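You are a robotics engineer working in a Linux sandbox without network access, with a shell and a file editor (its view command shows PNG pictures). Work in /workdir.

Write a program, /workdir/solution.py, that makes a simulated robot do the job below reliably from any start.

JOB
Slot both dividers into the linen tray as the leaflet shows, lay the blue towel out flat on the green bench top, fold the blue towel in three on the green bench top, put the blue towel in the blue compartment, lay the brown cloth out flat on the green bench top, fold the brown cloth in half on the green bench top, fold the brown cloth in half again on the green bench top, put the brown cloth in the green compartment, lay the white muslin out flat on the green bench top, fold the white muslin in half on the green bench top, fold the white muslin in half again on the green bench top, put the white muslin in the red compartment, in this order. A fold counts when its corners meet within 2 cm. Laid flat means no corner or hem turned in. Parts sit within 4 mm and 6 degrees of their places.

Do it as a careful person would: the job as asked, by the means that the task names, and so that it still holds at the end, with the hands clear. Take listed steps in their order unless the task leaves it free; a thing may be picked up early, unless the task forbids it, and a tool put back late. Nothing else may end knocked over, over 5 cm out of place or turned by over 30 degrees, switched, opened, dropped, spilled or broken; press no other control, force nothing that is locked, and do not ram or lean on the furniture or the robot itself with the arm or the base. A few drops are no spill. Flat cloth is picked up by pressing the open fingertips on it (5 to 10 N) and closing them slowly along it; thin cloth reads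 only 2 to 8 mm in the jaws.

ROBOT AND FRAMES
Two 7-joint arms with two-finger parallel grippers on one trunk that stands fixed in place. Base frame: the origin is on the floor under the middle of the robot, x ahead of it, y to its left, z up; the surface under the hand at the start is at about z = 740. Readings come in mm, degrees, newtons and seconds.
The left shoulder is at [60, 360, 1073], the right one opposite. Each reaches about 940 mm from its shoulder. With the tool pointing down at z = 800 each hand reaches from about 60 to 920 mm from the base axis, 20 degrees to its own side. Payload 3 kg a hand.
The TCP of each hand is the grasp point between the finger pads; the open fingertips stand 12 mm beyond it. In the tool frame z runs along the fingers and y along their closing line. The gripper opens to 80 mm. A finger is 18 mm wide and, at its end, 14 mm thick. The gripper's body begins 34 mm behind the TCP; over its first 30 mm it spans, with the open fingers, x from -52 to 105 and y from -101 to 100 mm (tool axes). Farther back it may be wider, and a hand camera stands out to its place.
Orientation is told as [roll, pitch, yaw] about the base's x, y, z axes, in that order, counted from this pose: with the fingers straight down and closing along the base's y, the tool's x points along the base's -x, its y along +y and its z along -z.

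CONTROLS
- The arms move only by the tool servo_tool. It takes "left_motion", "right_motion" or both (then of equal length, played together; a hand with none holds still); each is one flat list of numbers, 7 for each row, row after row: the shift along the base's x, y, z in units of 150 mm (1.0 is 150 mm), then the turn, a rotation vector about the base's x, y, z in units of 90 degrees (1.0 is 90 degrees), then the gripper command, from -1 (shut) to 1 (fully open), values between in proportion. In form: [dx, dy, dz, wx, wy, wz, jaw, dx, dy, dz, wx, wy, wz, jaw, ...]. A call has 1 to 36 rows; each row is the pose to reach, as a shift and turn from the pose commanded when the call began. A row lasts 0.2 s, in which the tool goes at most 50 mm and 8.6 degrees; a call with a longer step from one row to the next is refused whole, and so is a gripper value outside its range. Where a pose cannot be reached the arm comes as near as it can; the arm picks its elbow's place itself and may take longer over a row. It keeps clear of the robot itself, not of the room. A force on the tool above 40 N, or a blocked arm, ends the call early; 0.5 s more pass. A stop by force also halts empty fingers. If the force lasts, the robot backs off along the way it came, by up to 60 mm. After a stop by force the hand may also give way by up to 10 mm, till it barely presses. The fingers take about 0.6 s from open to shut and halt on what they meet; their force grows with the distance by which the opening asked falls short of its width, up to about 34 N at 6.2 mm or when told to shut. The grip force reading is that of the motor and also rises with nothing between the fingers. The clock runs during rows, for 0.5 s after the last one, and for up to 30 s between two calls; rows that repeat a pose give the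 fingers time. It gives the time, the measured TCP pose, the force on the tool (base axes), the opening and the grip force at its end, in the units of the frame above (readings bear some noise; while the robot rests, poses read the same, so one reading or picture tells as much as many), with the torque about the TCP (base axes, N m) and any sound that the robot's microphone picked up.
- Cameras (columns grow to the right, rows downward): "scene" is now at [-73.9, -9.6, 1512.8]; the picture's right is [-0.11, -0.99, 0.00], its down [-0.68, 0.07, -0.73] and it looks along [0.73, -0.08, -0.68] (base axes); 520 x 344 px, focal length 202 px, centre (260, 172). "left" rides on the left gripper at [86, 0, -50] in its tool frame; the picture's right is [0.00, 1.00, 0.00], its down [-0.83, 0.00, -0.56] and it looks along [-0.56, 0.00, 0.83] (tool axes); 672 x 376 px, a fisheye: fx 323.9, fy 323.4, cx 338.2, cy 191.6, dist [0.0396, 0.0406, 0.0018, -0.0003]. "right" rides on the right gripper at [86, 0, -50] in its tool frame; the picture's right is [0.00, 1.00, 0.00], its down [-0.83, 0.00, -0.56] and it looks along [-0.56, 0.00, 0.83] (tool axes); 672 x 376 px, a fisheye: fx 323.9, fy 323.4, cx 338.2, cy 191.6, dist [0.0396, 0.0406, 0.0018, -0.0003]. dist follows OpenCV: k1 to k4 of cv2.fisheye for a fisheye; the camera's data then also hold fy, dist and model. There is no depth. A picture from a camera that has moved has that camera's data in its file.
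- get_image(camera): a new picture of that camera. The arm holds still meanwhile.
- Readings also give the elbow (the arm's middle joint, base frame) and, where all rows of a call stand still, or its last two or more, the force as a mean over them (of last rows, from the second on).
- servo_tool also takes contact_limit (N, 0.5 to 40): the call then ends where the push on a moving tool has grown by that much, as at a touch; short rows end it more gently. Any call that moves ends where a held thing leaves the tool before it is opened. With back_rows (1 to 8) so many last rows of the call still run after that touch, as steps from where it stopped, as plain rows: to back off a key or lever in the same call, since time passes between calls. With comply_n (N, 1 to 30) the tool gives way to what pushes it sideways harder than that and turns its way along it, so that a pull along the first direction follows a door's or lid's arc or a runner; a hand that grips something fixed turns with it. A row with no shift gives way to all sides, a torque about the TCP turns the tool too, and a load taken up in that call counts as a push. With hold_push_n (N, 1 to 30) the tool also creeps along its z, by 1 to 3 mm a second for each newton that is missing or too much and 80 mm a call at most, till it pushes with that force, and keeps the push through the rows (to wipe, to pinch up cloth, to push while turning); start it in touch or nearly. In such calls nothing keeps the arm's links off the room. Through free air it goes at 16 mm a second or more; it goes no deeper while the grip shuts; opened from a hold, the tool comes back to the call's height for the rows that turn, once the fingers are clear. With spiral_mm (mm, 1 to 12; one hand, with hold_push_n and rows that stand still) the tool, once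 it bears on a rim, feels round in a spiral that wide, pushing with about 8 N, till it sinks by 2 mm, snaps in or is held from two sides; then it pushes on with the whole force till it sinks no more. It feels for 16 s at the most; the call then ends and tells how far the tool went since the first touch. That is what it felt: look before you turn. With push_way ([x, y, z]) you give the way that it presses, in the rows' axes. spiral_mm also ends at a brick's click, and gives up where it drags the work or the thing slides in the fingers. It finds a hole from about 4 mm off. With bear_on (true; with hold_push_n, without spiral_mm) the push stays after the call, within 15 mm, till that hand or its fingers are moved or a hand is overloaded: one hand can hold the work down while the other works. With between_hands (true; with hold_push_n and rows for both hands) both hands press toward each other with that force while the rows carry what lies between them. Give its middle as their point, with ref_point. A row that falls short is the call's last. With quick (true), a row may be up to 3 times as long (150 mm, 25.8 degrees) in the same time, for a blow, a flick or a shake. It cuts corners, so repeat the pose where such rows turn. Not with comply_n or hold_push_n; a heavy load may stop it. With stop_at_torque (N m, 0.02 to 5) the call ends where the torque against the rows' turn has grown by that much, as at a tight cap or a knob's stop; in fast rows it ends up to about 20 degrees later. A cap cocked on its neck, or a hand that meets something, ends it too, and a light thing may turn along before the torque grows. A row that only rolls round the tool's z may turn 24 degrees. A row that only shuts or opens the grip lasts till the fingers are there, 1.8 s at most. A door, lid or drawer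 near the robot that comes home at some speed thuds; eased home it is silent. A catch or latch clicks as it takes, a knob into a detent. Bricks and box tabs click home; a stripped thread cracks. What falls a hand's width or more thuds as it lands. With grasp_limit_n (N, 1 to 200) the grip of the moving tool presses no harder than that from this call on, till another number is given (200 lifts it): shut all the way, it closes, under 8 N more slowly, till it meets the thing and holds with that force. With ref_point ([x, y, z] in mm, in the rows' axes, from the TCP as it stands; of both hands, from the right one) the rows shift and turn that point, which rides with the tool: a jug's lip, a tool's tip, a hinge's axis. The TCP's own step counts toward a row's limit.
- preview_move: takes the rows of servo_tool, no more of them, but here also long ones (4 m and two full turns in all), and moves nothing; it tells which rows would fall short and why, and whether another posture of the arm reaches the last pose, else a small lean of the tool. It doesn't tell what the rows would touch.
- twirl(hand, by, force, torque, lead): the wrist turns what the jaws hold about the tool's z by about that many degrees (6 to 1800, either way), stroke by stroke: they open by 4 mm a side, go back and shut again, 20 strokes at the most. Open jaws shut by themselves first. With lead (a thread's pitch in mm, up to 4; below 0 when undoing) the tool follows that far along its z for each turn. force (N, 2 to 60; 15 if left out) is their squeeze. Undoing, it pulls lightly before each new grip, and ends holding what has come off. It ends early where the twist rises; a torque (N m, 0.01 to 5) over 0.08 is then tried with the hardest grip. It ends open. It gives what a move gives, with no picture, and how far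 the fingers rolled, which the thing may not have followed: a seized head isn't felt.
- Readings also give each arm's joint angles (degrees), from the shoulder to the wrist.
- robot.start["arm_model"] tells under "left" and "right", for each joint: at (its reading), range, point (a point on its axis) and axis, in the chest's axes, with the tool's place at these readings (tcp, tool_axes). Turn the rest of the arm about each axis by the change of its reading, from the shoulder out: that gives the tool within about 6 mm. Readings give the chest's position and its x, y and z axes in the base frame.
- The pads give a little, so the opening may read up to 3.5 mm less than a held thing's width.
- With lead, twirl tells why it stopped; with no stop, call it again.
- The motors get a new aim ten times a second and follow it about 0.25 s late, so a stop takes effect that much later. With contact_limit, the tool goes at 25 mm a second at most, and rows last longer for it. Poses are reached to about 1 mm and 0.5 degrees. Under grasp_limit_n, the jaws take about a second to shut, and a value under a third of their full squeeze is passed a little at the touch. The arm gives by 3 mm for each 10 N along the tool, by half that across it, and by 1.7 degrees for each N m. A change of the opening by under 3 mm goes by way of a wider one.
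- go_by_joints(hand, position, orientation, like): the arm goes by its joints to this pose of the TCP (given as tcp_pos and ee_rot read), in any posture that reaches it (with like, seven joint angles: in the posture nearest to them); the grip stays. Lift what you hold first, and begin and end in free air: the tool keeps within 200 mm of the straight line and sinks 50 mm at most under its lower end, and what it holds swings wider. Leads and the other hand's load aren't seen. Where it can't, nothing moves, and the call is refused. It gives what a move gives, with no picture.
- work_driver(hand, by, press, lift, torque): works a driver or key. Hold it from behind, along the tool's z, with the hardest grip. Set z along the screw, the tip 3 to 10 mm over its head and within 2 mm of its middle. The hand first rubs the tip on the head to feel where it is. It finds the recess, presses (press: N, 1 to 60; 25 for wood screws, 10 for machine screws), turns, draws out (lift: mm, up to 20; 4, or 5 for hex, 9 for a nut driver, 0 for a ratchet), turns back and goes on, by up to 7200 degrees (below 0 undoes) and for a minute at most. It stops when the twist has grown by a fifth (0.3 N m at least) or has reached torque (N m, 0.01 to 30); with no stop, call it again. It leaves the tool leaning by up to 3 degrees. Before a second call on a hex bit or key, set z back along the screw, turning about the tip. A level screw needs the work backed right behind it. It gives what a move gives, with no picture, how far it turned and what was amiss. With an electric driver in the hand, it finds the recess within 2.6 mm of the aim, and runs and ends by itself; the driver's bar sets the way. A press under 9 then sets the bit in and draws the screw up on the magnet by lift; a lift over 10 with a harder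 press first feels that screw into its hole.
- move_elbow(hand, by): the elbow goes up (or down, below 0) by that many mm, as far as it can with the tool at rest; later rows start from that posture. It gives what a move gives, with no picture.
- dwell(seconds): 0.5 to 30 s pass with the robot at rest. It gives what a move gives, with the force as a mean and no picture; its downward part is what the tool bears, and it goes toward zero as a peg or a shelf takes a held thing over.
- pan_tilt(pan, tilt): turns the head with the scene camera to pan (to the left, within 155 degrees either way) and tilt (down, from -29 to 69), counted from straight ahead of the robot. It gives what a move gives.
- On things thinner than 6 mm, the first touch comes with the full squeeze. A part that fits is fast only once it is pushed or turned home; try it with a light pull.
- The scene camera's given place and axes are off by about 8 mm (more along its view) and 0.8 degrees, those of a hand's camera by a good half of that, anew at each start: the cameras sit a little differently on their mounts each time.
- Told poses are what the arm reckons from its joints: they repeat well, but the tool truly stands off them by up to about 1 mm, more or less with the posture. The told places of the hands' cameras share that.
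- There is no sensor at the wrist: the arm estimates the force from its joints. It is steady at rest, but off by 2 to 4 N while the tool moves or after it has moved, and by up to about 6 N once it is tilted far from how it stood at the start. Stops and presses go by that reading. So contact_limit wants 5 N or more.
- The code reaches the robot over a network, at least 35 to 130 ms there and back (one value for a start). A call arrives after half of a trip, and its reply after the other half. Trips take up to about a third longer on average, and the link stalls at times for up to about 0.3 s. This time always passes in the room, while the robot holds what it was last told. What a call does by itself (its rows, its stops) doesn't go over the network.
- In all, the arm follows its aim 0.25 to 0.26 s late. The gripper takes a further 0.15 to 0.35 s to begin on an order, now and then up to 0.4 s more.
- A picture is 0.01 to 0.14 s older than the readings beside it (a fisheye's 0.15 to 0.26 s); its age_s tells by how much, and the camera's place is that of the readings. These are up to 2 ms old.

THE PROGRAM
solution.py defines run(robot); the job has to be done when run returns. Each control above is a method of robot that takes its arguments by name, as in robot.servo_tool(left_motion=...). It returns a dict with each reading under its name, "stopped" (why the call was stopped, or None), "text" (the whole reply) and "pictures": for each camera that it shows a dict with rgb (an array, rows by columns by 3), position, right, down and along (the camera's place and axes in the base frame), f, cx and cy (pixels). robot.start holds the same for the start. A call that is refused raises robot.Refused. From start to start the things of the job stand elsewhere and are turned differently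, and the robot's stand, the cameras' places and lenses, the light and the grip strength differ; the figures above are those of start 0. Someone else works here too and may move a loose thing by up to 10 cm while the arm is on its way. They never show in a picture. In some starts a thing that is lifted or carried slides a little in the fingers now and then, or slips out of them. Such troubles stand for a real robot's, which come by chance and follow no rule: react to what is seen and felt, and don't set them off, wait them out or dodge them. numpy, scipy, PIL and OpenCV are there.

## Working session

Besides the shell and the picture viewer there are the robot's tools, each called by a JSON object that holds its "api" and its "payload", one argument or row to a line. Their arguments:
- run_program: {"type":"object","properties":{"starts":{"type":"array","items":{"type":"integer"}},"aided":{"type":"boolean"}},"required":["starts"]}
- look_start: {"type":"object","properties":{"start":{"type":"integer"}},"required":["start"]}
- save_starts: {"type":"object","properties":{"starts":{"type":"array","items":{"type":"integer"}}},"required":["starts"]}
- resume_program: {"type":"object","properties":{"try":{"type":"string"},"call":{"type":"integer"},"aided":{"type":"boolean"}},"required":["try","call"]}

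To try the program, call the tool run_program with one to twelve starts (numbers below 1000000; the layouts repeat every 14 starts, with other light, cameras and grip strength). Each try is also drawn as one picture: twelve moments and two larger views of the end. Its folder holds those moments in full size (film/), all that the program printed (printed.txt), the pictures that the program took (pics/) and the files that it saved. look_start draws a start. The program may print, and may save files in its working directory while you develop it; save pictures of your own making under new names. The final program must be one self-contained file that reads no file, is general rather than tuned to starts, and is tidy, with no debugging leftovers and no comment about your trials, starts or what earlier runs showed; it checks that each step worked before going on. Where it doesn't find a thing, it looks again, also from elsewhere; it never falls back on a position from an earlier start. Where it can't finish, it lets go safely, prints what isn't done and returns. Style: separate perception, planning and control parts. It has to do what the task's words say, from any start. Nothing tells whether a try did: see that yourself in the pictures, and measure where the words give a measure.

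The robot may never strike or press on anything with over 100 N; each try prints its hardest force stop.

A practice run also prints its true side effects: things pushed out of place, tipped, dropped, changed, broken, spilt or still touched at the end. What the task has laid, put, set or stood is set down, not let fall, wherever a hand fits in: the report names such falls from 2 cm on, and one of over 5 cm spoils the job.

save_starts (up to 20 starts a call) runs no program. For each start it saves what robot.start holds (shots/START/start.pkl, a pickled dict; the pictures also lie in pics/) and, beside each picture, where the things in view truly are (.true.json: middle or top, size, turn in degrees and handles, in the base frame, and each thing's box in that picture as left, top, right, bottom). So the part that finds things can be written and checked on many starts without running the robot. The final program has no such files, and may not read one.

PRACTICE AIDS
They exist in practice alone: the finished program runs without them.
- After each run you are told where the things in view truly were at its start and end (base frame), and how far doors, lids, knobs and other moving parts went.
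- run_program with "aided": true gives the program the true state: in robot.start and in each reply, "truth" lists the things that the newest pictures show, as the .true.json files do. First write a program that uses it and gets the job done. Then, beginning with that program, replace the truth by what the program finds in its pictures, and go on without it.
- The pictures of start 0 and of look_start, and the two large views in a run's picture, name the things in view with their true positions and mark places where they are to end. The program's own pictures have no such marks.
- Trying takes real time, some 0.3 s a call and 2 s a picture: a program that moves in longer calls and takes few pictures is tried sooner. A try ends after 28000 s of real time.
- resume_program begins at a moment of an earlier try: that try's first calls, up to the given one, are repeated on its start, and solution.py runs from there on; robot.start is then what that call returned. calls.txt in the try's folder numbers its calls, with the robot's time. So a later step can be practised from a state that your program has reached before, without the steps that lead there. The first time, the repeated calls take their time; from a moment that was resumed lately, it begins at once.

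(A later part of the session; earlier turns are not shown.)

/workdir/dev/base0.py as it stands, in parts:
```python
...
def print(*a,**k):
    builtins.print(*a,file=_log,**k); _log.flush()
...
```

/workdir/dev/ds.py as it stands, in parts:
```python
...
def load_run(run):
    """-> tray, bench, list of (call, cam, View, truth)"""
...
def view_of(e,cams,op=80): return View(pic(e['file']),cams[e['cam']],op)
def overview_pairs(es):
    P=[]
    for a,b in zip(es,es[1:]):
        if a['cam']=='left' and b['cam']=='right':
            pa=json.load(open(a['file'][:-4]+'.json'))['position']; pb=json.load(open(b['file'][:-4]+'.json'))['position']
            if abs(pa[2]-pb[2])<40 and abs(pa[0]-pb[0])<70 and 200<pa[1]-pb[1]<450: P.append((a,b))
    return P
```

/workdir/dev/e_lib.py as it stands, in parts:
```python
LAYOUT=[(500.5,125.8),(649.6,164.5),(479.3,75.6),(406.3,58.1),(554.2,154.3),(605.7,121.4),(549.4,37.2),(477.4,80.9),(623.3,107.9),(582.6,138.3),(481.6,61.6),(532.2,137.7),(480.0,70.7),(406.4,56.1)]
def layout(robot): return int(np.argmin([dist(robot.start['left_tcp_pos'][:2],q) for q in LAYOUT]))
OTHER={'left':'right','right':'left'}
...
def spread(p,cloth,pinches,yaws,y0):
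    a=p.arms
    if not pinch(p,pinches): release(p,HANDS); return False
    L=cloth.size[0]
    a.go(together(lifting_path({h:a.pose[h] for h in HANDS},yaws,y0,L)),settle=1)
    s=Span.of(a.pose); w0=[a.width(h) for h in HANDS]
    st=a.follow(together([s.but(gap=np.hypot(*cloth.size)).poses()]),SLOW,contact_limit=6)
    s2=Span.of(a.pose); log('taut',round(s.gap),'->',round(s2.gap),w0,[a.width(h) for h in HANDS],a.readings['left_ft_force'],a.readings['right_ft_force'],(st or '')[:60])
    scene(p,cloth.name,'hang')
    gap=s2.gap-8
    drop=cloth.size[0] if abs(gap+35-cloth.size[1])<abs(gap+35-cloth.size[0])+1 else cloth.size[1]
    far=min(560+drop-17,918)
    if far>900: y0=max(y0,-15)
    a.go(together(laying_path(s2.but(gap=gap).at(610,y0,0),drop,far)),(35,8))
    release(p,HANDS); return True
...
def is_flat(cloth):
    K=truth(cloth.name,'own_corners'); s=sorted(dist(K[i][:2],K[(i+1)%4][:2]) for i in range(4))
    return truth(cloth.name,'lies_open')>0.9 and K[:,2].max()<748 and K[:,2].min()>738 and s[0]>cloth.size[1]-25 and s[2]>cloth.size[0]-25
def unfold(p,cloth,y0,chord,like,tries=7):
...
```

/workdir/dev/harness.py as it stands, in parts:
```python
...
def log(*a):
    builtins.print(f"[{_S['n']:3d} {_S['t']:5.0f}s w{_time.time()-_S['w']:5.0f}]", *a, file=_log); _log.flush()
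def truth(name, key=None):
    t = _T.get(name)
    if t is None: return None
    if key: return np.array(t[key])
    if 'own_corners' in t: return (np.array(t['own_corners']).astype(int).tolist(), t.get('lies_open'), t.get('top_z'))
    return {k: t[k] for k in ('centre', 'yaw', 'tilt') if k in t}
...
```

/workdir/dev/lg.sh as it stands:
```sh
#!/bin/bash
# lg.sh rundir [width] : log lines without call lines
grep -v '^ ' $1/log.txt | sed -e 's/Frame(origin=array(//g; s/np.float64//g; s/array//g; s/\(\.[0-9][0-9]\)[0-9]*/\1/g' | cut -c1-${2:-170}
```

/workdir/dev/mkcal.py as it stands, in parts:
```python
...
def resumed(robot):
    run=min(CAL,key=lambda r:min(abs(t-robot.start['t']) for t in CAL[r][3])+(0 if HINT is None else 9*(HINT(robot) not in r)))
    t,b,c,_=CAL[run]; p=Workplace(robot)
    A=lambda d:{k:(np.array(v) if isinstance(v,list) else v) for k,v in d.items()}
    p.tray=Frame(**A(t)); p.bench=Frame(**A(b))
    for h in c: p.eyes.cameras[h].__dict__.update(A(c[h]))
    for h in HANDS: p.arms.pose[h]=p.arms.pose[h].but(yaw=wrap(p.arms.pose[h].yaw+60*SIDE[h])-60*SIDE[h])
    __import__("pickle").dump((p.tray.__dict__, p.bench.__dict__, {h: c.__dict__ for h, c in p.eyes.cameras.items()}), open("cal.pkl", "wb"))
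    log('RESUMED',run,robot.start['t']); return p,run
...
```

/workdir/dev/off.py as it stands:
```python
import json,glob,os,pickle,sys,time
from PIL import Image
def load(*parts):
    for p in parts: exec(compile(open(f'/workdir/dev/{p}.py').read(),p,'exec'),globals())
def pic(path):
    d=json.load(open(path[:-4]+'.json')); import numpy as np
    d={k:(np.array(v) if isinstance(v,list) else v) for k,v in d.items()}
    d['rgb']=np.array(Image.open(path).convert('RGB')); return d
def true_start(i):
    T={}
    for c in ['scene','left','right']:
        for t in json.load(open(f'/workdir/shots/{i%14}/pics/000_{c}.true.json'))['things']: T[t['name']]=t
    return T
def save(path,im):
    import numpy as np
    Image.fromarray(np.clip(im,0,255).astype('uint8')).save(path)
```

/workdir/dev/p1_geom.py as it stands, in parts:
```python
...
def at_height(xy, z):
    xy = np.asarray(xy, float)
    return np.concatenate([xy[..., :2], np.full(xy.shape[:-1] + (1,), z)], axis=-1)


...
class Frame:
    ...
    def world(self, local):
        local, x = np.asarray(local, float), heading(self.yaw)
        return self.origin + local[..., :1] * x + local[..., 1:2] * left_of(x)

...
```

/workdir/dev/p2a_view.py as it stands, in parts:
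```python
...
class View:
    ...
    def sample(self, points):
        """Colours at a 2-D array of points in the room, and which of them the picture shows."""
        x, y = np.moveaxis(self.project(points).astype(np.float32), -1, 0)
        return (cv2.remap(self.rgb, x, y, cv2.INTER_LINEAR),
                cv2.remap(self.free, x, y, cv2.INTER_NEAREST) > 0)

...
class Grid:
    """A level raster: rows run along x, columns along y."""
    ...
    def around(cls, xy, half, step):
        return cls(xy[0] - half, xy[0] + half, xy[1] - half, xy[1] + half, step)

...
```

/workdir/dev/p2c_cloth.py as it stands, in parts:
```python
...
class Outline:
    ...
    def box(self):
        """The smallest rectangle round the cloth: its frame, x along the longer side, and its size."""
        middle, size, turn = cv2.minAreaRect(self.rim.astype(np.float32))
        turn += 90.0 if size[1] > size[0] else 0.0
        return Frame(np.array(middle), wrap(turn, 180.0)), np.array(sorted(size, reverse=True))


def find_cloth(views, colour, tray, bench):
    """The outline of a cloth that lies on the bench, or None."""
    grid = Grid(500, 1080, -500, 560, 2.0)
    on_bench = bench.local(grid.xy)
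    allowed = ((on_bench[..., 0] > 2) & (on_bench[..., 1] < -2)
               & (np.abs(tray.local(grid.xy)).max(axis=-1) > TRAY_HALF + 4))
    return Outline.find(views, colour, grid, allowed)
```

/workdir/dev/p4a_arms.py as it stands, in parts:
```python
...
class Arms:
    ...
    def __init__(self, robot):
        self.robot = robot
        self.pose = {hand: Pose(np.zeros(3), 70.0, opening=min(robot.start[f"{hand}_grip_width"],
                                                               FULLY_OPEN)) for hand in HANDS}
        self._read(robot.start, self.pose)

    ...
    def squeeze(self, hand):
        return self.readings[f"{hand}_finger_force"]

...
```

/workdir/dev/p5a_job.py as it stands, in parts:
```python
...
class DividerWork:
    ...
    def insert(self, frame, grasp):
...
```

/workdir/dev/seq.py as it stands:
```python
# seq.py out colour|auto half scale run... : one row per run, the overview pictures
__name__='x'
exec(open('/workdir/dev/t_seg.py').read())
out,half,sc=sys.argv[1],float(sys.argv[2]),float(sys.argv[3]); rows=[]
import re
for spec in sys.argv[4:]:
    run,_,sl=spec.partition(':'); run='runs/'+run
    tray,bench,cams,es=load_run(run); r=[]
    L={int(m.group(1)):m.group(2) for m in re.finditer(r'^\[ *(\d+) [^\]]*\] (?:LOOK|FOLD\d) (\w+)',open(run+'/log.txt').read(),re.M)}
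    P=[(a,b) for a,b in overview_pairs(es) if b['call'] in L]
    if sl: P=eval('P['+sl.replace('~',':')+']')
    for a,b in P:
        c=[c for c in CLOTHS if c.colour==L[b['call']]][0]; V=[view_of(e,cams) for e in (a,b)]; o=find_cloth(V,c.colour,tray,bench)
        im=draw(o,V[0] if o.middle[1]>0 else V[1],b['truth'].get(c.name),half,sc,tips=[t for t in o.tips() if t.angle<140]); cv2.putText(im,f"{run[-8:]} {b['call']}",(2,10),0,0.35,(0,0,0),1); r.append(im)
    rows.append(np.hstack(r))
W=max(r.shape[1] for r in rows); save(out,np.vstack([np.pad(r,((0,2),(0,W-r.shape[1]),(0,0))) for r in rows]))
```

```bash
cd /workdir; sed -i 's/if abs(pa\[2\]-pb\[2\])<8 and abs(pa\[0\]-pb\[0\])<25 and/if abs(pa[2]-pb[2])<40 and abs(pa[0]-pb[0])<70 and/' dev/ds.py; python3 dev/seq.py v/m.png 260 0.48 012_start0 012_start1 012_start2 012_start3 012_start6; for s in 0 1 2 3 6; do echo == $s; dev/lg.sh runs/012_start$s 400 | grep -E 'ACT|taut|LOOK blue' | sed -E 's/.*\] //; s/box.*\]\], /open /; s/taut ([0-9]+ -> [0-9]+).*/taut \1/; s/LOOK blue //' | cut -c1-32 | tr '\n' ';'; echo; done
```

```text
== 0
([[754, -91, 752], [655, -137, 7;ACT pair (0, None) 0.35 [-150.  ;stopped in row 12 (left hand): t;([[828, 147, 742], [636, 3, 743];ACT pair (0, 1) 1.17 [-135.  135;([[824, 144, 752], [641, 13, 744;ACT pair (0, 1) 1.16 [-120.  135;([[827, 151, 750], [642, 20, 743;ACT pair (0, 1) 1.16 [-120.  135;([[831, 154, 752], [640, 23, 745;ACT pair (0, 1) 1.15 [-120.  135;([[834, 156, 752], [640, 25, 744;ACT pair (0, 1) 1.15 [-120.  135;([[838, 156, 754], [644, 30, 744;ACT pair (0, 1) 1.14 [-120.  135;([[843, 157, 756], [646, 36, 744;
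== 1
([[780, 25, 743], [694, -36, 741;ACT pair (0, 3) 1.0 [-135.  135.;([[774, 15, 754], [679, -31, 741;ACT pair (0, 3) 1.0 [-135.  135.;([[771, 22, 749], [674, -31, 741;ACT pair (0, 3) 1.0 [-135.  135.;([[777, 14, 747], [672, -33, 741;ACT pair (0, 3) 1.0 [-135.  135.;([[780, 3, 746], [669, -33, 741];ACT trail right 3 0.31;([[780, 3, 746], [669, -33, 741];ACT pair (0, 3) 0.97 [-150.  135;([[782, -7, 747], [669, -33, 741;ACT trail right 1 0.3;([[708, 80, 741], [694, 213, 741;
== 2
([[741, -86, 741], [646, -120, 7;ACT pair (None, 3) 0.45 [-135.  ;([[761, -92, 741], [640, -121, 7;ACT pair (None, 3) 0.42 [-135.  ;([[772, -88, 741], [637, -125, 7;ACT pair (0, 3) 1.12 [-165.  135;([[772, -88, 746], [638, -115, 7;ACT pair (0, 3) 1.13 [-165.  135;([[771, -98, 755], [639, -110, 7;ACT pair (0, 3) 1.12 [-165.  135;([[773, -98, 750], [643, -103, 7;ACT pair (0, 3) 1.12 [-165.  135;([[777, -97, 747], [647, -100, 7;ACT pair (1, None) 0.41 [-135.  ;stopped in row 9 (right hand): t;([[724, 114, 756], [834, 64, 744;
== 3
([[763, -83, 742], [663, -123, 7;ACT trail right 0 0.31;([[706, 170, 761], [618, 50, 741;ACT trail right 0 0.3;([[699, -286, 771], [605, -216, ;ACT trail right 2 0.31;([[736, -143, 741], [611, -103, ;ACT pair (3, 0) 1.2 [-135.  135.;stopped in row 8 (right hand): t;([[818, -239, 743], [738, -151, ;ACT trail right 2 0.31;([[644, -72, 741], [722, -21, 74;ACT trail right 2 0.31;([[647, -165, 743], [686, -94, 7;ACT trail right 2 0.3;([[794, 59, 745], [676, -28, 758;
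== 6
([[748, -128, 741], [649, -179, ;ACT trail right 3 0.3;([[748, -128, 741], [649, -179, ;ACT trail right 3 0.31;([[748, -128, 741], [649, -179, ;ACT trail right 3 0.3;([[748, -128, 741], [649, -179, ;ACT trail right 1 0.3;([[755, 48, 741], [677, 66, 741];ACT trail right None 0.17;([[800, -224, 741], [640, -115, ;ACT trail right 1 0.31;([[575, -39, 741], [781, -209, 7;ACT pair (0, 1) 1.2 [-135.  135.;stopped in row 2 (left hand): th;([[914, 122, 741], [928, -155, 7;
```

View /workdir/v/m.png

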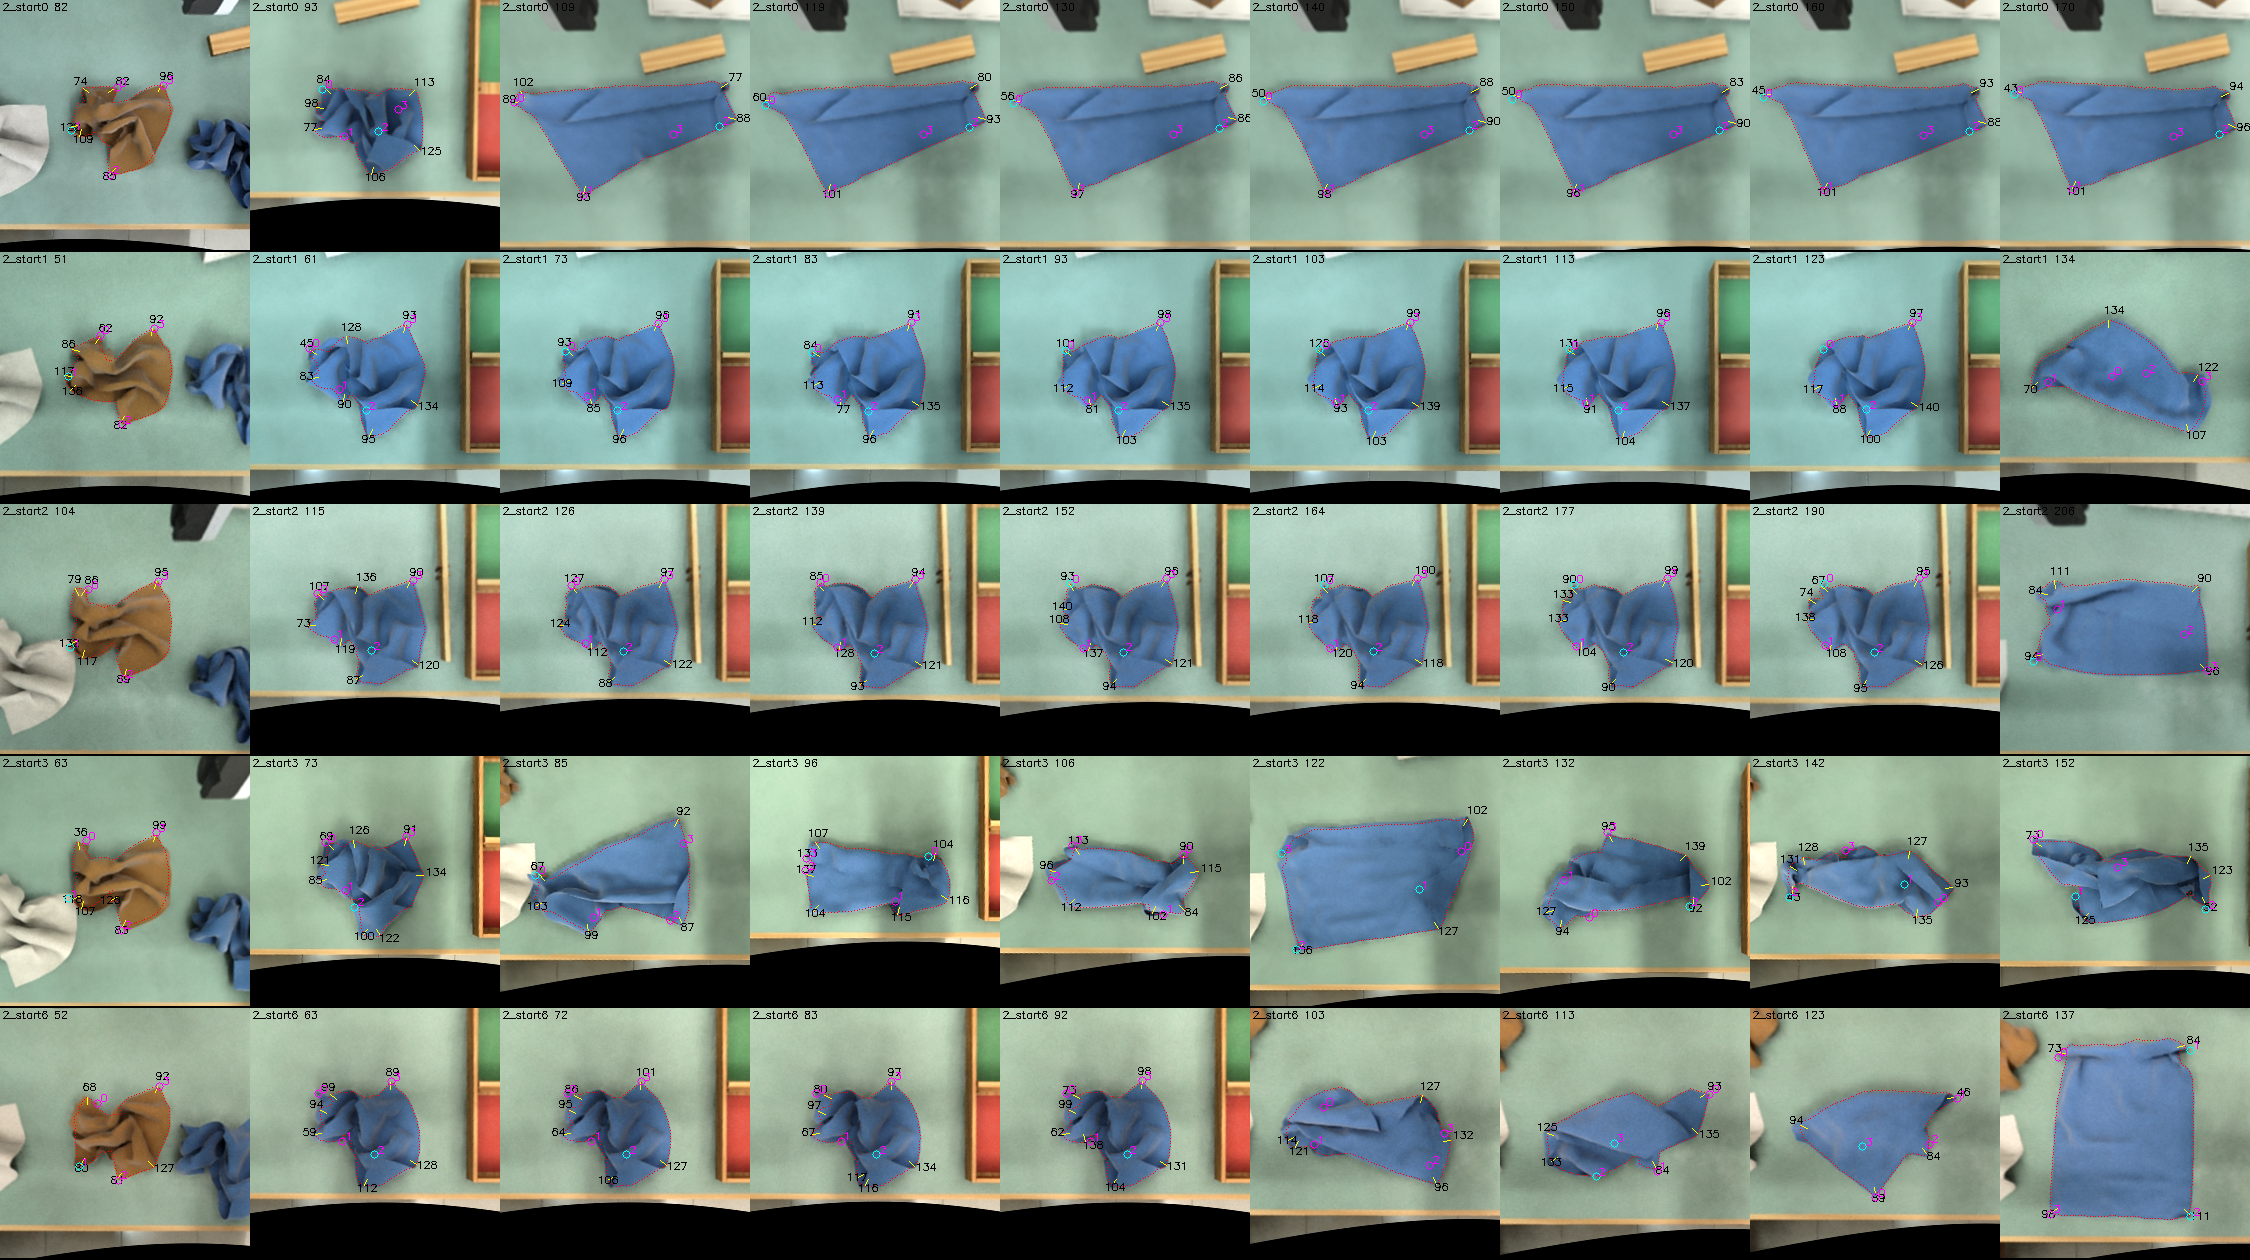

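```bash
cd /workdir
mkdir -p sim; cat > sim/world.py <<'E'
"""My own rough model: one flex cloth, a bench, a tray, two floating grippers."""
import mujoco, numpy as np
from scipy.spatial.transform import Rotation as R
DOWN=np.diag([-1.,1,-1])
def xml(nx,ny,sx,sy,young,mu,mass,dt,tray,solver,thick=0.002):
    g=''
    for h,y in (('left',.5),('right',-.5)):
        g+=f'''<body name="{h}_m" mocap="true" pos=".5 {y} 1.2" quat="0 0 1 0"/>
<body name="{h}" pos=".5 {y} 1.2" quat="0 0 1 0" gravcomp="1"><freejoint/><inertial pos="0 0 0" mass="2" diaginertia=".05 .05 .05"/>
<geom type="box" size=".03 .1 .02" pos="0 0 -.054" contype="2" conaffinity="1" friction=".5"/>'''
        for s in (1,-1):
            g+=f'''<body name="{h}{s}" gravcomp="1"><joint name="{h}{s}" type="slide" axis="0 {s} 0" range="0 .04" damping="40" armature="1"/><inertial pos="0 0 0" mass=".05" diaginertia="1e-4 1e-4 1e-4"/>
<geom type="box" size=".009 .007 .023" pos="0 {s*.007} -.011" contype="2" conaffinity="1" friction="1.5" priority="1" solref=".006 1" solimp=".95 .99 .001"/></body>'''
        g+='</body>'
    t=''
    for x,y,a,b,z0,z1 in [(0,0,186,186,0,6),(182,0,4,186,0,40),(-182,0,4,186,0,40),(0,182,186,4,0,40),(0,-182,186,4,0,40),(0,0,178,5,6,48),(0,91,5,87,6,48)]:
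        t+=f'<geom type="box" size="{a/1e3} {b/1e3} {(z1-z0)/2e3}" pos="{(tray[0]+x)/1e3} {(tray[1]+y)/1e3} {.74+(z0+z1)/2e3}" friction="{mu}" contype="1" conaffinity="3"/>'
    return f'''<mujoco><option timestep="{dt}" integrator="implicitfast" solver="{solver}" iterations="30" tolerance="1e-6" cone="pyramidal" jacobian="sparse"/><size memory="60M"/>
<default><geom solref=".006 1"/></default>
<worldbody><geom type="box" size=".35 .6 .02" pos=".883 -.195 .72" friction="{mu}" contype="1" conaffinity="3"/><geom type="plane" size="3 3 1" contype="1" conaffinity="1"/>{t}{g}
<flexcomp name="c" type="grid" count="{nx} {ny} 1" spacing="{sx/(nx-1)} {sy/(ny-1)} .03" pos=".73 0 .742" radius=".001" mass="{mass}" dim="2">
<contact contype="1" conaffinity="1" selfcollide="auto" internal="false" friction="{mu}" solref=".006 1" solimp=".95 .99 .001"/><edge equality="true" damping="0.01" solref=".006 1"/>
<elasticity young="{young}" poisson="0" thickness="{thick}" elastic2d="bend" damping="0.01"/></flexcomp></worldbody>
<equality>{"".join(f'<weld body1="{h}_m" body2="{h}" solref=".045 1" solimp=".9 .9 .001"/><joint joint1="{h}1" joint2="{h}-1" solref=".005 1"/>' for h in ("left","right"))}</equality>
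<actuator>{"".join(f'<position joint="{h}{s}" kp="11000" forcerange="-34 34" forcelimited="true"/>' for h in ("left","right") for s in (1,-1))}</actuator></mujoco>'''
class World:
    def __init__(s,size=(.267,.267),young=3e4,mu=.6,density=.3,dt=.003,tray=(756,-575),solver='Newton',cell=.0333):
        s.nx,s.ny=(int(round(v/cell))+1 for v in size); s.size=size
        s.m=mujoco.MjModel.from_xml_string(xml(s.nx,s.ny,*size,young,mu,density*size[0]*size[1],dt,tray,solver)); s.d=mujoco.MjData(s.m)
        m=s.m; s.adr=m.jnt_qposadr[m.body_jntadr[m.flex_vertbodyid]]; s.dof=m.jnt_dofadr[m.body_jntadr[m.flex_vertbodyid]]
        for a in s.dof: m.dof_damping[a:a+3]=1.0*m.body_mass[m.flex_vertbodyid[0]]
        s.tri=m.flex_elem.reshape(-1,3).copy()
        for h in ('left','right'):
            for k in ('1','-1'): s.d.joint(h+k).qpos=.04
        s.d.ctrl[:]=.04; mujoco.mj_forward(m,s.d); s.rest=s.V.copy()
        s.corner=[0,(s.nx-1)*s.ny,s.nx*s.ny-1,s.ny-1]
    @property
    def V(s): return s.d.flexvert_xpos*1e3
    def set(s,V):
        for k in range(3): s.d.qpos[s.adr+k]=(V[:,k]-s.rest[:,k])/1e3
        s.d.qvel[:]=0; mujoco.mj_forward(s.m,s.d)
    def step(s,t): mujoco.mj_step(s.m,s.d,max(1,int(round(t/s.m.opt.timestep))))
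if __name__=='__main__':
    import time
    for size in ((.267,.267),(.4,.3)):
      for solver in ('Newton','CG'):
        w=World(size,solver=solver); V=w.V.copy(); V=(V-V.mean(0))@R.from_euler('xy',[70,30],degrees=True).as_matrix().T+[750,0,1000]; w.set(V)
        t=time.time(); w.step(2); print(size,solver,(time.time()-t)/2,w.d.ncon,w.V[:,2].min(),w.V[:,2].max(),w.tri[:2])
E
cd sim; python3 world.py
```

```text
(0.267, 0.267) Newton 0.7146519422531128 100 739.6105356472019 769.116067597454 [[ 0  9 10]
 [ 0 10  1]]
(0.267, 0.267) CG 0.30417490005493164 100 661.1358792354029 819.3064581543323 [[ 0  9 10]
 [ 0 10  1]]
(0.4, 0.3) Newton 1.25737726688385 100 721.3507149193132 742.9826509715964 [[ 0 10 11]
 [ 0 11  1]]
(0.4, 0.3) CG 0.4366941452026367 100 678.0098861038456 847.4131092322957 [[ 0 10 11]
 [ 0 11  1]]
```

```bash
cd /workdir/sim; python3 - <<'E'
import re
s=open('world.py').read()
s=s.replace('''<geom type="box" size=".35 .6 .02" pos=".883 -.195 .72" friction="{mu}" contype="1" conaffinity="3"/><geom type="plane" size="3 3 1" contype="1" conaffinity="1"/>''','''<geom type="plane" size="3 3 1" pos="0 0 .74" friction="{mu}" contype="1" conaffinity="3"/>''')
open('world.py','w').write(s)
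E
python3 world.py; cd ..; python3 - <<'E'
import json,glob,numpy as np,collections
Z=collections.Counter()
for f in glob.glob('runs/01[234]_*/truth.txt'):
    for l in open(f):
        T=json.loads(l.split(' ',2)[2])
        for n,t in T.items():
            if 'own_corners' in t:
                for c in t['own_corners']:
                    if c[2]<752: Z[int(c[2])]+=1
print(sorted(Z.items()))
E
for r in runs/013_start8 runs/014_start7; do dev/lg.sh $r 260 | grep LOOK | sed -E 's/.*LOOK //'; done
```

```text
(0.267, 0.267) Newton 0.6357564926147461 100 740.128361102231 742.9737300119227 [[ 0  9 10]
 [ 0 10  1]]
(0.267, 0.267) CG 0.10750281810760498 53 740.478336985521 778.745851366113 [[ 0  9 10]
 [ 0 10  1]]
(0.4, 0.3) Newton 0.5013450384140015 56 738.8685370724208 754.2096048619603 [[ 0 10 11]
 [ 0 11  1]]
(0.4, 0.3) CG 0.32944726943969727 50 742.2429976534133 890.4049896534762 [[ 0 10 11]
 [ 0 11  1]]
[(740, 2), (741, 3102), (742, 480), (743, 128), (744, 112), (745, 52), (746, 73), (747, 431), (748, 70), (749, 273), (750, 14), (751, 6)]
brown area 0.86 box [699.7 -21.9] -2 [275.3 264.4] ([[846, 103, 741], [830, -133, 746], [557, -151, 742], [599, 117, 741]], 0.81, 759.0)
brown area 0.94 box [730.2 -26.4] -4 [293.  263.8] ([[854, 99, 744], [862, -167, 747], [597, -145, 743], [591, 116, 741]], 0.88, 749.0)
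brown area 0.89 box [736. -16.] 85 [297.2 260.6] ([[879, 120, 743], [839, -147, 747], [591, -153, 741], [613, 106, 741]], 0.83, 758.0)
brown area 0.96 box [736. -27.] -90 [287.3 269.3] ([[863, 97, 744], [866, -170, 746], [601, -144, 741], [599, 117, 741]], 0.89, 747.0)
brown area 0.96 box [729. -22.] -90 [285.4 267.3] ([[861, 101, 744], [857, -163, 746], [596, -140, 741], [603, 113, 741]], 0.89, 753.0)
brown area 0.98 box [728. -24.] -90 [281.3 269.3] ([[861, 102, 743], [856, -163, 746], [598, -139, 741], [600, 111, 741]], 0.91, 752.0)
brown area 0.91 box [733.5 -29.9] -87 [298.  257.9] ([[855, 93, 743], [865, -173, 743], [611, -137, 741], [597, 113, 743]], 0.85, 748.0)
brown area 0.86 box [714.4 -25.4] 87 [271.1 250.9] ([[837, 99, 743], [829, -167, 743], [604, -148, 742], [593, 110, 741]], 0.8, 767.0)
brown area 0.90 box [691. -27.] -90 [283.1 243.3] ([[812, 103, 744], [808, -168, 743], [605, -150, 741], [578, 113, 741]], 0.83, 768.0)
brown area 0.75 box [723.1  -3.1] -12 [265.3 240.7] ([[622, 147, 741], [572, -94, 744], [834, -134, 746], [833, 90, 742]], 0.71, 777.0)
brown area 0.72 box [718.4   8.6] -8 [249.3 234.4] ([[624, 133, 741], [577, -90, 745], [825, -124, 743], [842, 105, 741]], 0.68, 760.0)
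brown area 0.75 box [733.   14.7] -15 [295.8 247.5] ([[618, 175, 741], [592, -78, 744], [843, -144, 742], [812, 91, 741]], 0.71, 760.0)
brown area 0.77 box [744.1  29. ] -12 [250.8 249.6] ([[640, 173, 741], [600, -71, 746], [837, -121, 741], [846, 120, 741]], 0.72, 760.0)
brown area 0.81 box [740.8  23.6] -12 [258. 248.] ([[633, 168, 741], [599, -72, 741], [840, -121, 742], [846, 120, 741]], 0.76, 761.0)
brown area 0.83 box [739.4  29.5] -12 [265.1 243.9] ([[650, 173, 741], [593, -62, 741], [839, -121, 741], [844, 120, 741]], 0.78, 762.0)
brown area 0.77 box [747.5  39.3] -14 [251.1 237.5] ([[664, 177, 741], [597, -48, 743], [835, -109, 741], [860, 132, 741]], 0.72, 760.0)
brown area 0.75 box [735.9  50.4] 74 [252.3 240.7] ([[674, 186, 748], [587, -39, 741], [814, -107, 741], [836, 136, 741]], 0.71, 767.0)
brown area 0.75 box [719.2  56.5] 72 [250.2 237.7] ([[647, 198, 744], [568, -26, 741], [789, -103, 742], [823, 137, 741]], 0.71, 767.0)
```

```bash
cd /workdir; cat > /tmp/a.py <<'E'
__name__='x'
exec(open('/workdir/dev/t_seg.py').read())
ims=[]
for run,ks,col in (('runs/012_start6',[-1],'blue'),('runs/013_start8',[-4,-2],'brown'),('runs/012_start3',[-4],'blue')):
    tray,bench,cams,es=load_run(run); P=overview_pairs(es)
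    for k in ks:
        a,b=P[k]; V=[view_of(e,cams) for e in (a,b)]; o=find_cloth(V,col,tray,bench); f,s=o.box()
        g=Grid.around((0,0),230,0.8); v=V[0] if o.middle[1]>0 else V[1]
        im=v.sample(at_height(f.world(g.xy),741))[0].sum(-1); im=cv2.GaussianBlur(im,(0,0),1.5); im=im/cv2.GaussianBlur(im,(0,0),14)
        im=np.clip(128+(im-1)*1500,0,255).astype('uint8'); 
        for t in range(0,575,25): im[t,:6]=255; im[:6,t]=255
        ims.append(im); print(s)
save('v/m.png',np.vstack([np.hstack(ims[:2]),np.hstack(ims[2:])]))
E
python3 /tmp/a.py
```

```text
[378.68942261 294.87411499]
[196.45004272 174.39878845]
[175.84616089 142.65426636]
[404.57400513 245.44078064]/tmp/a.py:9: RuntimeWarning: invalid value encountered in divide
  im=v.sample(at_height(f.world(g.xy),741))[0].sum(-1); im=cv2.GaussianBlur(im,(0,0),1.5); im=im/cv2.GaussianBlur(im,(0,0),14)
/tmp/a.py:10: RuntimeWarning: invalid value encountered in cast
  im=np.clip(128+(im-1)*1500,0,255).astype('uint8');
```

View /workdir/v/m.png

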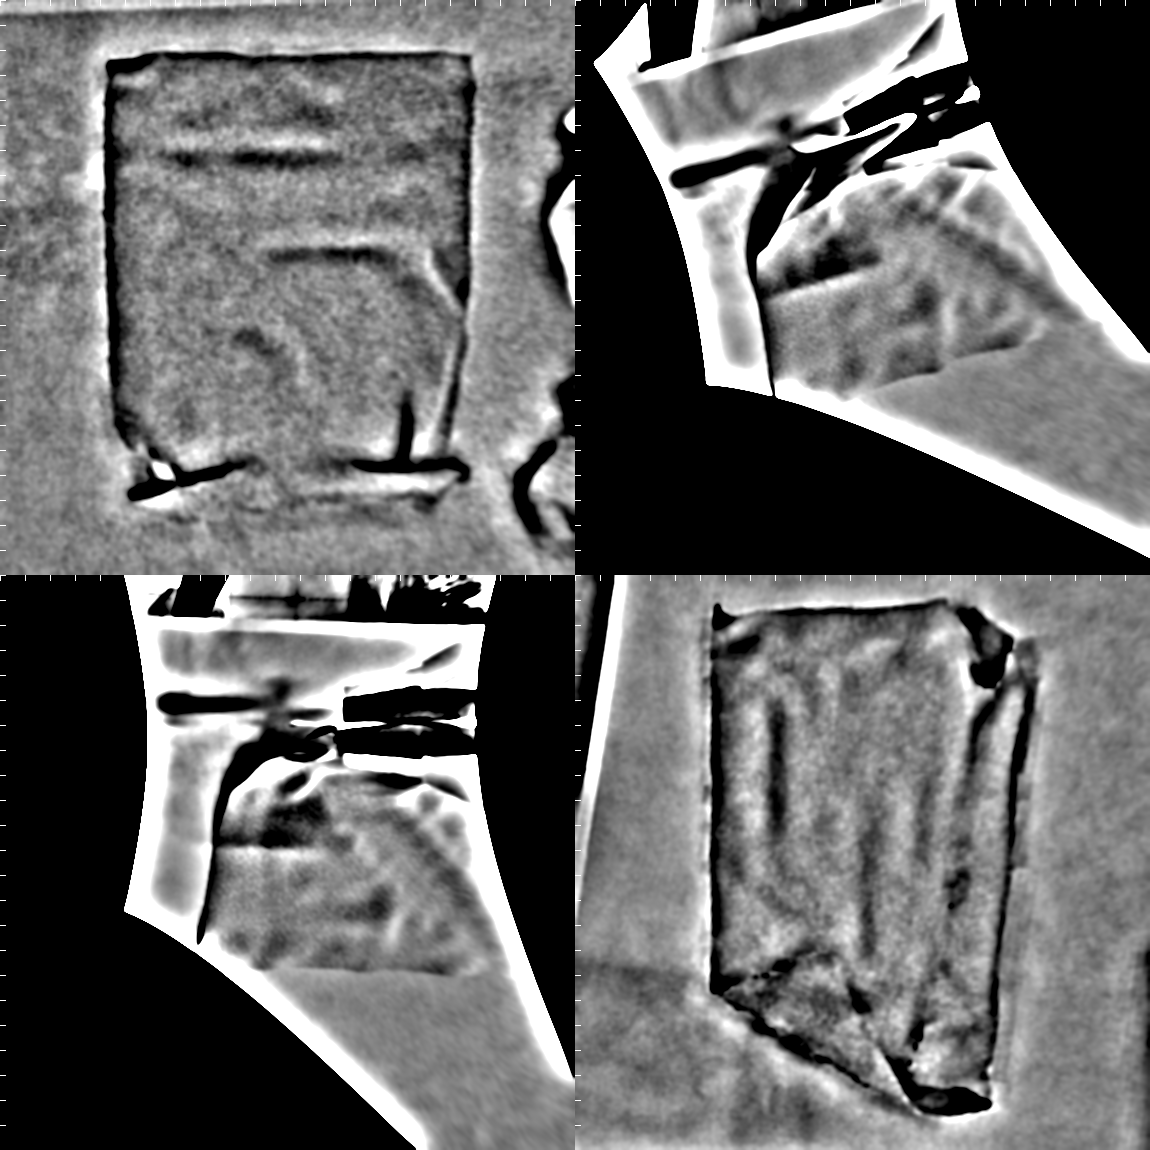

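```bash
cd /workdir/sim; python3 - <<'E'
s=open('world.py').read()
s=s.replace("cell=.0333","cell=.0275").replace("size=(.267,.267)","size=(.275,.275)").replace("((.267,.267),(.4,.3))","((.275,.275),(.4,.3))")
s=s.replace('''pos="0 0 .74" friction="{mu}" contype="1" conaffinity="3"/>''','''pos="0 0 .74" friction="{mu}" contype="4" conaffinity="2"/>''')
s=s.replace('''friction="{mu}" contype="1" conaffinity="3"/>\'''','''friction="{mu}" contype="1" conaffinity="3"/>\'''')
s=s.replace('''s.m=mujoco.MjModel.from_xml_string(xml(s.nx,s.ny,*size,young,mu,density*size[0]*size[1],dt,tray,solver)); s.d''','''spec=mujoco.MjSpec.from_string(xml(s.nx,s.ny,*size,young,mu,density*size[0]*size[1],dt,tray,solver))
        for b in spec.bodies:
            if b.name.startswith('c_'): b.add_geom(type=mujoco.mjtGeom.mjGEOM_SPHERE,size=[.001,0,0],contype=0,conaffinity=4,mass=0,friction=[mu,0,0],solref=[.006,1],solimp=[.95,.99,.001,.5,2])
        s.m=spec.compile(); s.d''')
open('world.py','w').write(s)
E
python3 world.py
cat > fake.py <<'E'
"""Stand-in robot round world.py, and a loader for the program's parts."""
import sys,time,pickle,os; sys.path.insert(0,'/workdir/sim')
from world import *
import cv2
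from PIL import Image
BENCH=np.array([140.,175,155])
def tinted(t,level): return np.array([(BENCH[0]+4)/(BENCH[1]+4)*np.exp(t[0]),1,(BENCH[2]+4)/(BENCH[1]+4)*np.exp(t[1])])*(level+4)-4
COL={'blue':tinted((-.17,.41),115),'brown':tinted((.43,-.33),100),'white':tinted((.17,.04),195)}
CAMAX=np.array([[0,1,0],[-.83,0,-.56],[-.56,0,.83]]).T; CAMAX=CAMAX/np.linalg.norm(CAMAX,axis=0)
class Refused(Exception): pass
class Fake:
    Refused=Refused
    def __init__(s,w,name,colour):
        s.w,s.name,s.colour=w,name,colour; s.H=('left','right'); s.film=[]; s.rng=np.random.default_rng(0)
        s.cmd={h:(w.d.mocap_pos[i]*1e3,DOWN.copy(),80.) for i,h in enumerate(s.H)}; s.start=s.read(None); s.record=False
    def force(s,h):
        d=s.w.d; e=[i for i in range(s.w.m.neq) if s.w.m.eq_type[i]==mujoco.mjtEq.mjEQ_WELD][s.H.index(h)]
        r=np.flatnonzero((d.efc_type==0)&(d.efc_id==e)); return d.efc_force[r[:3]].copy()
    def truth(s):
        w=s.w; V=w.V; im=np.zeros((500,500),np.uint8); c=V[:,:2].mean(0)
        for t in w.tri: cv2.fillConvexPoly(im,((V[t,:2]-c+250)*16).astype(np.int32),1,8,4)
        return [dict(name=s.name,own_corners=V[w.corner].round().tolist(),centre=V.mean(0).round().tolist(),top_z=round(V[:,2].max()),lies_open=round(im.sum()/1e6/np.prod(w.size)-.012,2))]
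    def read(s,stopped):
        d=s.w.d; r=dict(t=d.time,stopped=stopped,text='',truth=s.truth())
        for i,h in enumerate(s.H):
            b=d.body(h); r[h+'_tcp_pos']=(b.xpos*1e3).round(1); r[h+'_ee_rot']=R.from_matrix(b.xmat.reshape(3,3)@DOWN).as_euler('xyz',degrees=True)
            r[h+'_grip_width']=round(max(0,float(d.joint(h+'1').qpos[0]+d.joint(h+'-1').qpos[0])*1e3),1); r[h+'_ft_force']=s.force(h); r[h+'_finger_force']=34. if s.cmd[h][2]<1 else 0.
        return r
    def preview_move(s,**k): return dict(text='')
    def servo_tool(s,quick=False,contact_limit=None,hold_push_n=None,push_way=None,**k):
        w=s.w; d=w.d; rows={h:np.reshape(k[h+'_motion'],(-1,7)) for h in s.H if h+'_motion' in k}; n=len(next(iter(rows.values())))
        base={h:(d.body(h).xpos*1e3 if np.linalg.norm(s.force(h))<2 else s.cmd[h][0].copy(),s.cmd[h][1]) for h in rows}; creep={h:0. for h in rows}; last={h:np.zeros(6) for h in rows}; F0={h:s.force(h) for h in rows}
        dt=.012; stopped=None; free=lambda: max(max(abs(d.ctrl[2*s.H.index(h)]*2e3-max(s.cmd[h][2],0)-(-6 if s.cmd[h][2]<=0 else 0)) for h in rows),0)
        def tick():
            for i,h in enumerate(s.H):
                p,A,op=s.cmd[h]; a=dt/.08; d.mocap_pos[i]+=a*(p/1e3-d.mocap_pos[i])
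                q=R.from_quat(d.mocap_quat[i],scalar_first=True); d.mocap_quat[i]=(R.from_rotvec(a*(R.from_matrix(A)*q.inv()).as_rotvec())*q).as_quat(scalar_first=True)
                d.ctrl[2*i:2*i+2]+=np.clip((op if op>0 else -6)/2e3-d.ctrl[2*i],-.06*dt,.06*dt)
            w.step(dt)
            if s.record and int(d.time/.4)!=int((d.time-dt)/.4): s.snap()
        for j in range(n+1):
            goal={h:rows[h][min(j,n-1)] for h in rows}; step=max(np.linalg.norm(goal[h][:3]-last[h][:3])*150 for h in rows); turn=max((R.from_rotvec(goal[h][3:6]*np.pi/2)*R.from_rotvec(last[h][3:6]*np.pi/2).inv()).magnitude()*57.3 for h in rows)
            if step>50.1*(3 if quick else 1) or turn>8.61*(3 if quick else 1): raise Refused(f'row {j} too long {step} {turn}')
            T=.45 if j==n else max(.2,step/25 if contact_limit else 0); t=0
            if quick and min(d.body(h).xpos[2] for h in rows)>.85 and all(s.cmd[h][2]>20 for h in s.H) and abs(d.qvel[w.dof]).max()<.02: T=dt; 
            while t<T or (step<.01 and turn<.01 and t<1.8 and free()>.5) or (hold_push_n and j==n and t<4 and any(s.force(h)[2]<hold_push_n*.8 for h in rows)):
                t+=dt; f=min(t/T,1)
                for h in rows:
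                    v=last[h]+f*(goal[h][:6]-last[h])
                    if hold_push_n: creep[h]+=np.clip(2*(hold_push_n-s.force(h)[2]),-16,16)*dt
                    s.cmd[h]=(base[h][0]+v[:3]*150-[0,0,creep[h]],R.from_rotvec(v[3:6]*np.pi/2).as_matrix()@base[h][1],(goal[h][6]+1)*40)
                if T==dt:
                    for h in rows:
                        i=s.H.index(h); q=R.from_matrix(s.cmd[h][1]).as_quat(scalar_first=True); d.mocap_pos[i]=s.cmd[h][0]/1e3; d.mocap_quat[i]=q; a=w.m.jnt_qposadr[w.m.body(h).jntadr[0]]; d.qpos[a:a+3]=d.mocap_pos[i]; d.qpos[a+3:a+7]=q
                        d.ctrl[2*i:2*i+2]=s.cmd[h][2]/2e3; d.joint(h+'1').qpos=d.joint(h+'-1').qpos=s.cmd[h][2]/2e3
                tick()
                if not quick and step>0.01 and j<n and any(np.linalg.norm(s.force(h)-F0[h])>(contact_limit or 40) for h in rows) and t>.1 and (j>0 or t>.19): stopped='stopped by force'; break
            last={h:goal[h][:6] for h in rows}
            if stopped:
                for _ in range(25): tick()
                break
        return s.read(stopped)
    def snap(s): s.film.append((s.w.V.copy(),[(s.w.d.geom_xpos[g]*1e3,s.w.d.geom_xmat[g].reshape(3,3).copy(),s.w.m.geom_size[g]*1e3) for g in range(s.w.m.ngeom) if s.w.m.geom_contype[g]==2]))
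    def get_image(s,camera):
        r=s.read(None)
        if camera=='scene': s.snap(); return r
        b=s.w.d.body(camera); A=b.xmat.reshape(3,3); pos=b.xpos*1e3+A@[86,0,-50]; C=A@CAMAX
        def px(P):
            q=(P-pos)@C; rad=np.maximum(np.hypot(q[...,0],q[...,1]),1e-9); a=np.arctan2(rad,q[...,2]); return q[...,:2]*(a/rad*324)[...,None]+[338,191]-.5
        im=np.empty((752,1344,3),np.uint8); im[:]=BENCH; paint(im,s.w.V,s.w.tri,lambda P:px(P)*2+.5,pos,COL[s.colour])
        im=cv2.resize(im,(672,376),interpolation=cv2.INTER_AREA)+s.rng.normal(0,1,(376,672,3))
        r['pictures']={camera:dict(rgb=np.clip(im,0,255),position=pos,right=C[:,0],down=C[:,1],along=C[:,2],f=324.,cx=338.,cy=191.,model='fisheye',dist=[0,0,0,0])}; return r
def paint(im,V,tri,px,eye,col,wire=False,boxes=()):
    T=V[tri]; N=np.cross(T[:,1]-T[:,0],T[:,2]-T[:,0]); N/=np.linalg.norm(N,axis=1,keepdims=True)+1e-9; c=T.mean(1); front=np.sum(N*(eye-c),1)>0; N[~front]*=-1
    sh=.5+.5*np.clip(N@[-.3,.3,.9],0,1)/.9; P=(px(T)*16).astype(np.int32); key=np.linalg.norm(c-eye,axis=1) if wire else -c[:,2]
    for i in np.argsort(-key):
        cv2.fillConvexPoly(im,P[i],tuple(map(float,(col if front[i] or not wire else col[::-1])*sh[i])),8,4)
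        if wire: cv2.polylines(im,[P[i]],True,tuple(map(float,col*.55)),1,cv2.LINE_AA,4)
    for p,A,z in boxes:
        K=p+np.array([[a,b,c] for a in(-1,1) for b in(-1,1) for c in(-1,1)])*z@A.T; cv2.polylines(im,[cv2.convexHull(px(K).astype(np.int32))],True,(0,0,0),1)
def sheet(path,rows,tri,size=190,span=520,elev=50):
    out=[]; e=np.radians(elev); up=np.array([np.sin(e),0,np.cos(e)]); right=np.array([0,-1.,0]); fw=np.array([np.cos(e),0,-np.sin(e)])
    for row in rows:
        r=[]
        for V,boxes in row:
            c=(V.max(0)+V.min(0))/2; im=np.full((size,size,3),235,np.uint8); px=lambda P:np.stack([(P-c)@right,-(P-c)@up],-1)*size/span+size/2
            paint(im,V,tri,px,c-1e5*fw,COL['blue']*1.3,True,boxes); im[:,0]=im[0]=0; r.append(im)
        out.append(np.hstack(r))
    W=max(o.shape[1] for o in out); Image.fromarray(np.vstack([np.pad(o,((0,0),(0,W-o.shape[1]),(0,0))) for o in out])).save(path)
def crumple(w,seed):
    g=np.random.default_rng(seed); V=w.rest-w.rest.mean(0); V[:,2]+=25*np.sin(V[:,0]/g.uniform(20,40)+g.uniform(0,6))*.3
    V=V@R.from_euler('zxz',[g.uniform(0,360),g.uniform(80,100),g.uniform(0,360)],degrees=True).as_matrix().T; V+=[0,0,750-V[:,2].min()]; w.set(V+[730,0,0])
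    dm=w.m.dof_damping.copy()
    for i in range(14):
        for a in w.dof: w.d.qvel[a:a+2]=-2.5*(w.d.qpos[w.adr[list(w.dof).index(a)]:][:2]+w.rest[list(w.dof).index(a),:2]/1e3-[.73,0])+g.normal(0,.15,2)
        w.step(.04)
    w.step(.8); V=w.V.copy(); V[:,:2]+=[730,0]-V[:,:2].mean(0); w.set(V)
def program(*extra,logfile=None):
    import glob
    G={'__name__':'prog'}
    if not hasattr(program,'n'): program.n=0
    for f in sorted(glob.glob('/workdir/dev/p[0-9]*.py'))+['/workdir/dev/'+e for e in extra]: exec(compile(open(f).read(),f,'exec'),G)
    return G
def workplace(G,fake,out=sys.stdout):
    np.set_printoptions(precision=1,suppress=True,linewidth=220)
    G['log']=lambda *a:print(f'[{fake.w.d.time:4.0f}]',*a,file=out,flush=True)
    def truth(name,key=None):
        t=fake.truth()[0]
        return np.array(t[key]) if key else (np.array(t['own_corners']).astype(int).tolist(),float(t['lies_open']),t['top_z'])
    G['truth']=truth; p=G['Workplace'](fake); p.tray=G['Frame'](np.array([756.,-575]),0.); p.bench=G['Frame'](np.array([540.,393]),0.)
    for c in p.eyes.cameras.values(): c.bench_chroma=np.log(BENCH+4)[::2]-np.log(BENCH+4)[1]
    return p
if __name__=='__main__':
    rows=[]
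    for young in (1e4,5e4,2e5):
        r=[]
        for seed in range(5): w=World(young=young); crumple(w,seed); r.append((w.V.copy(),())); print(young,Fake(w,'','blue').truth()[0]['lies_open'],w.V[:,2].max().round(),end='; ')
        rows.append(r)
    sheet('/workdir/v/m.png',rows,w.tri,elev=80,span=400)
E
time python3 fake.py
```

```text
(0.275, 0.275) Newton 0.46507275104522705 164 740.9819929852931 770.272878531362 [[ 0 11 12]
 [ 0 12  1]]
(0.275, 0.275) CG 0.23348546028137207 172 740.9192623931611 770.92455100679 [[ 0 11 12]
 [ 0 12  1]]
(0.4, 0.3) Newton 1.237727403640747 214 740.9642796714261 788.924573847153 [[ 0 12 13]
 [ 0 13  1]]
(0.4, 0.3) CG 0.3056650161743164 245 740.9855903345784 743.0709236868912 [[ 0 12 13]
 [ 0 13  1]]
10000.0 0.34 811.0; 10000.0 0.27 819.0; 10000.0 0.29 812.0; 10000.0 0.21 845.0; 10000.0 0.21 830.0; 50000.0 0.35 810.0; 50000.0 0.28 824.0; 50000.0 0.29 793.0; 50000.0 0.32 813.0; 50000.0 0.66 796.0; 200000.0 0.55 836.0; 200000.0 0.29 824.0; 200000.0 0.54 774.0; 200000.0 0.46 785.0; 200000.0 0.59 769.0; 
real	0m16.355s
user	0m16.461s
sys	0m0.040s
```

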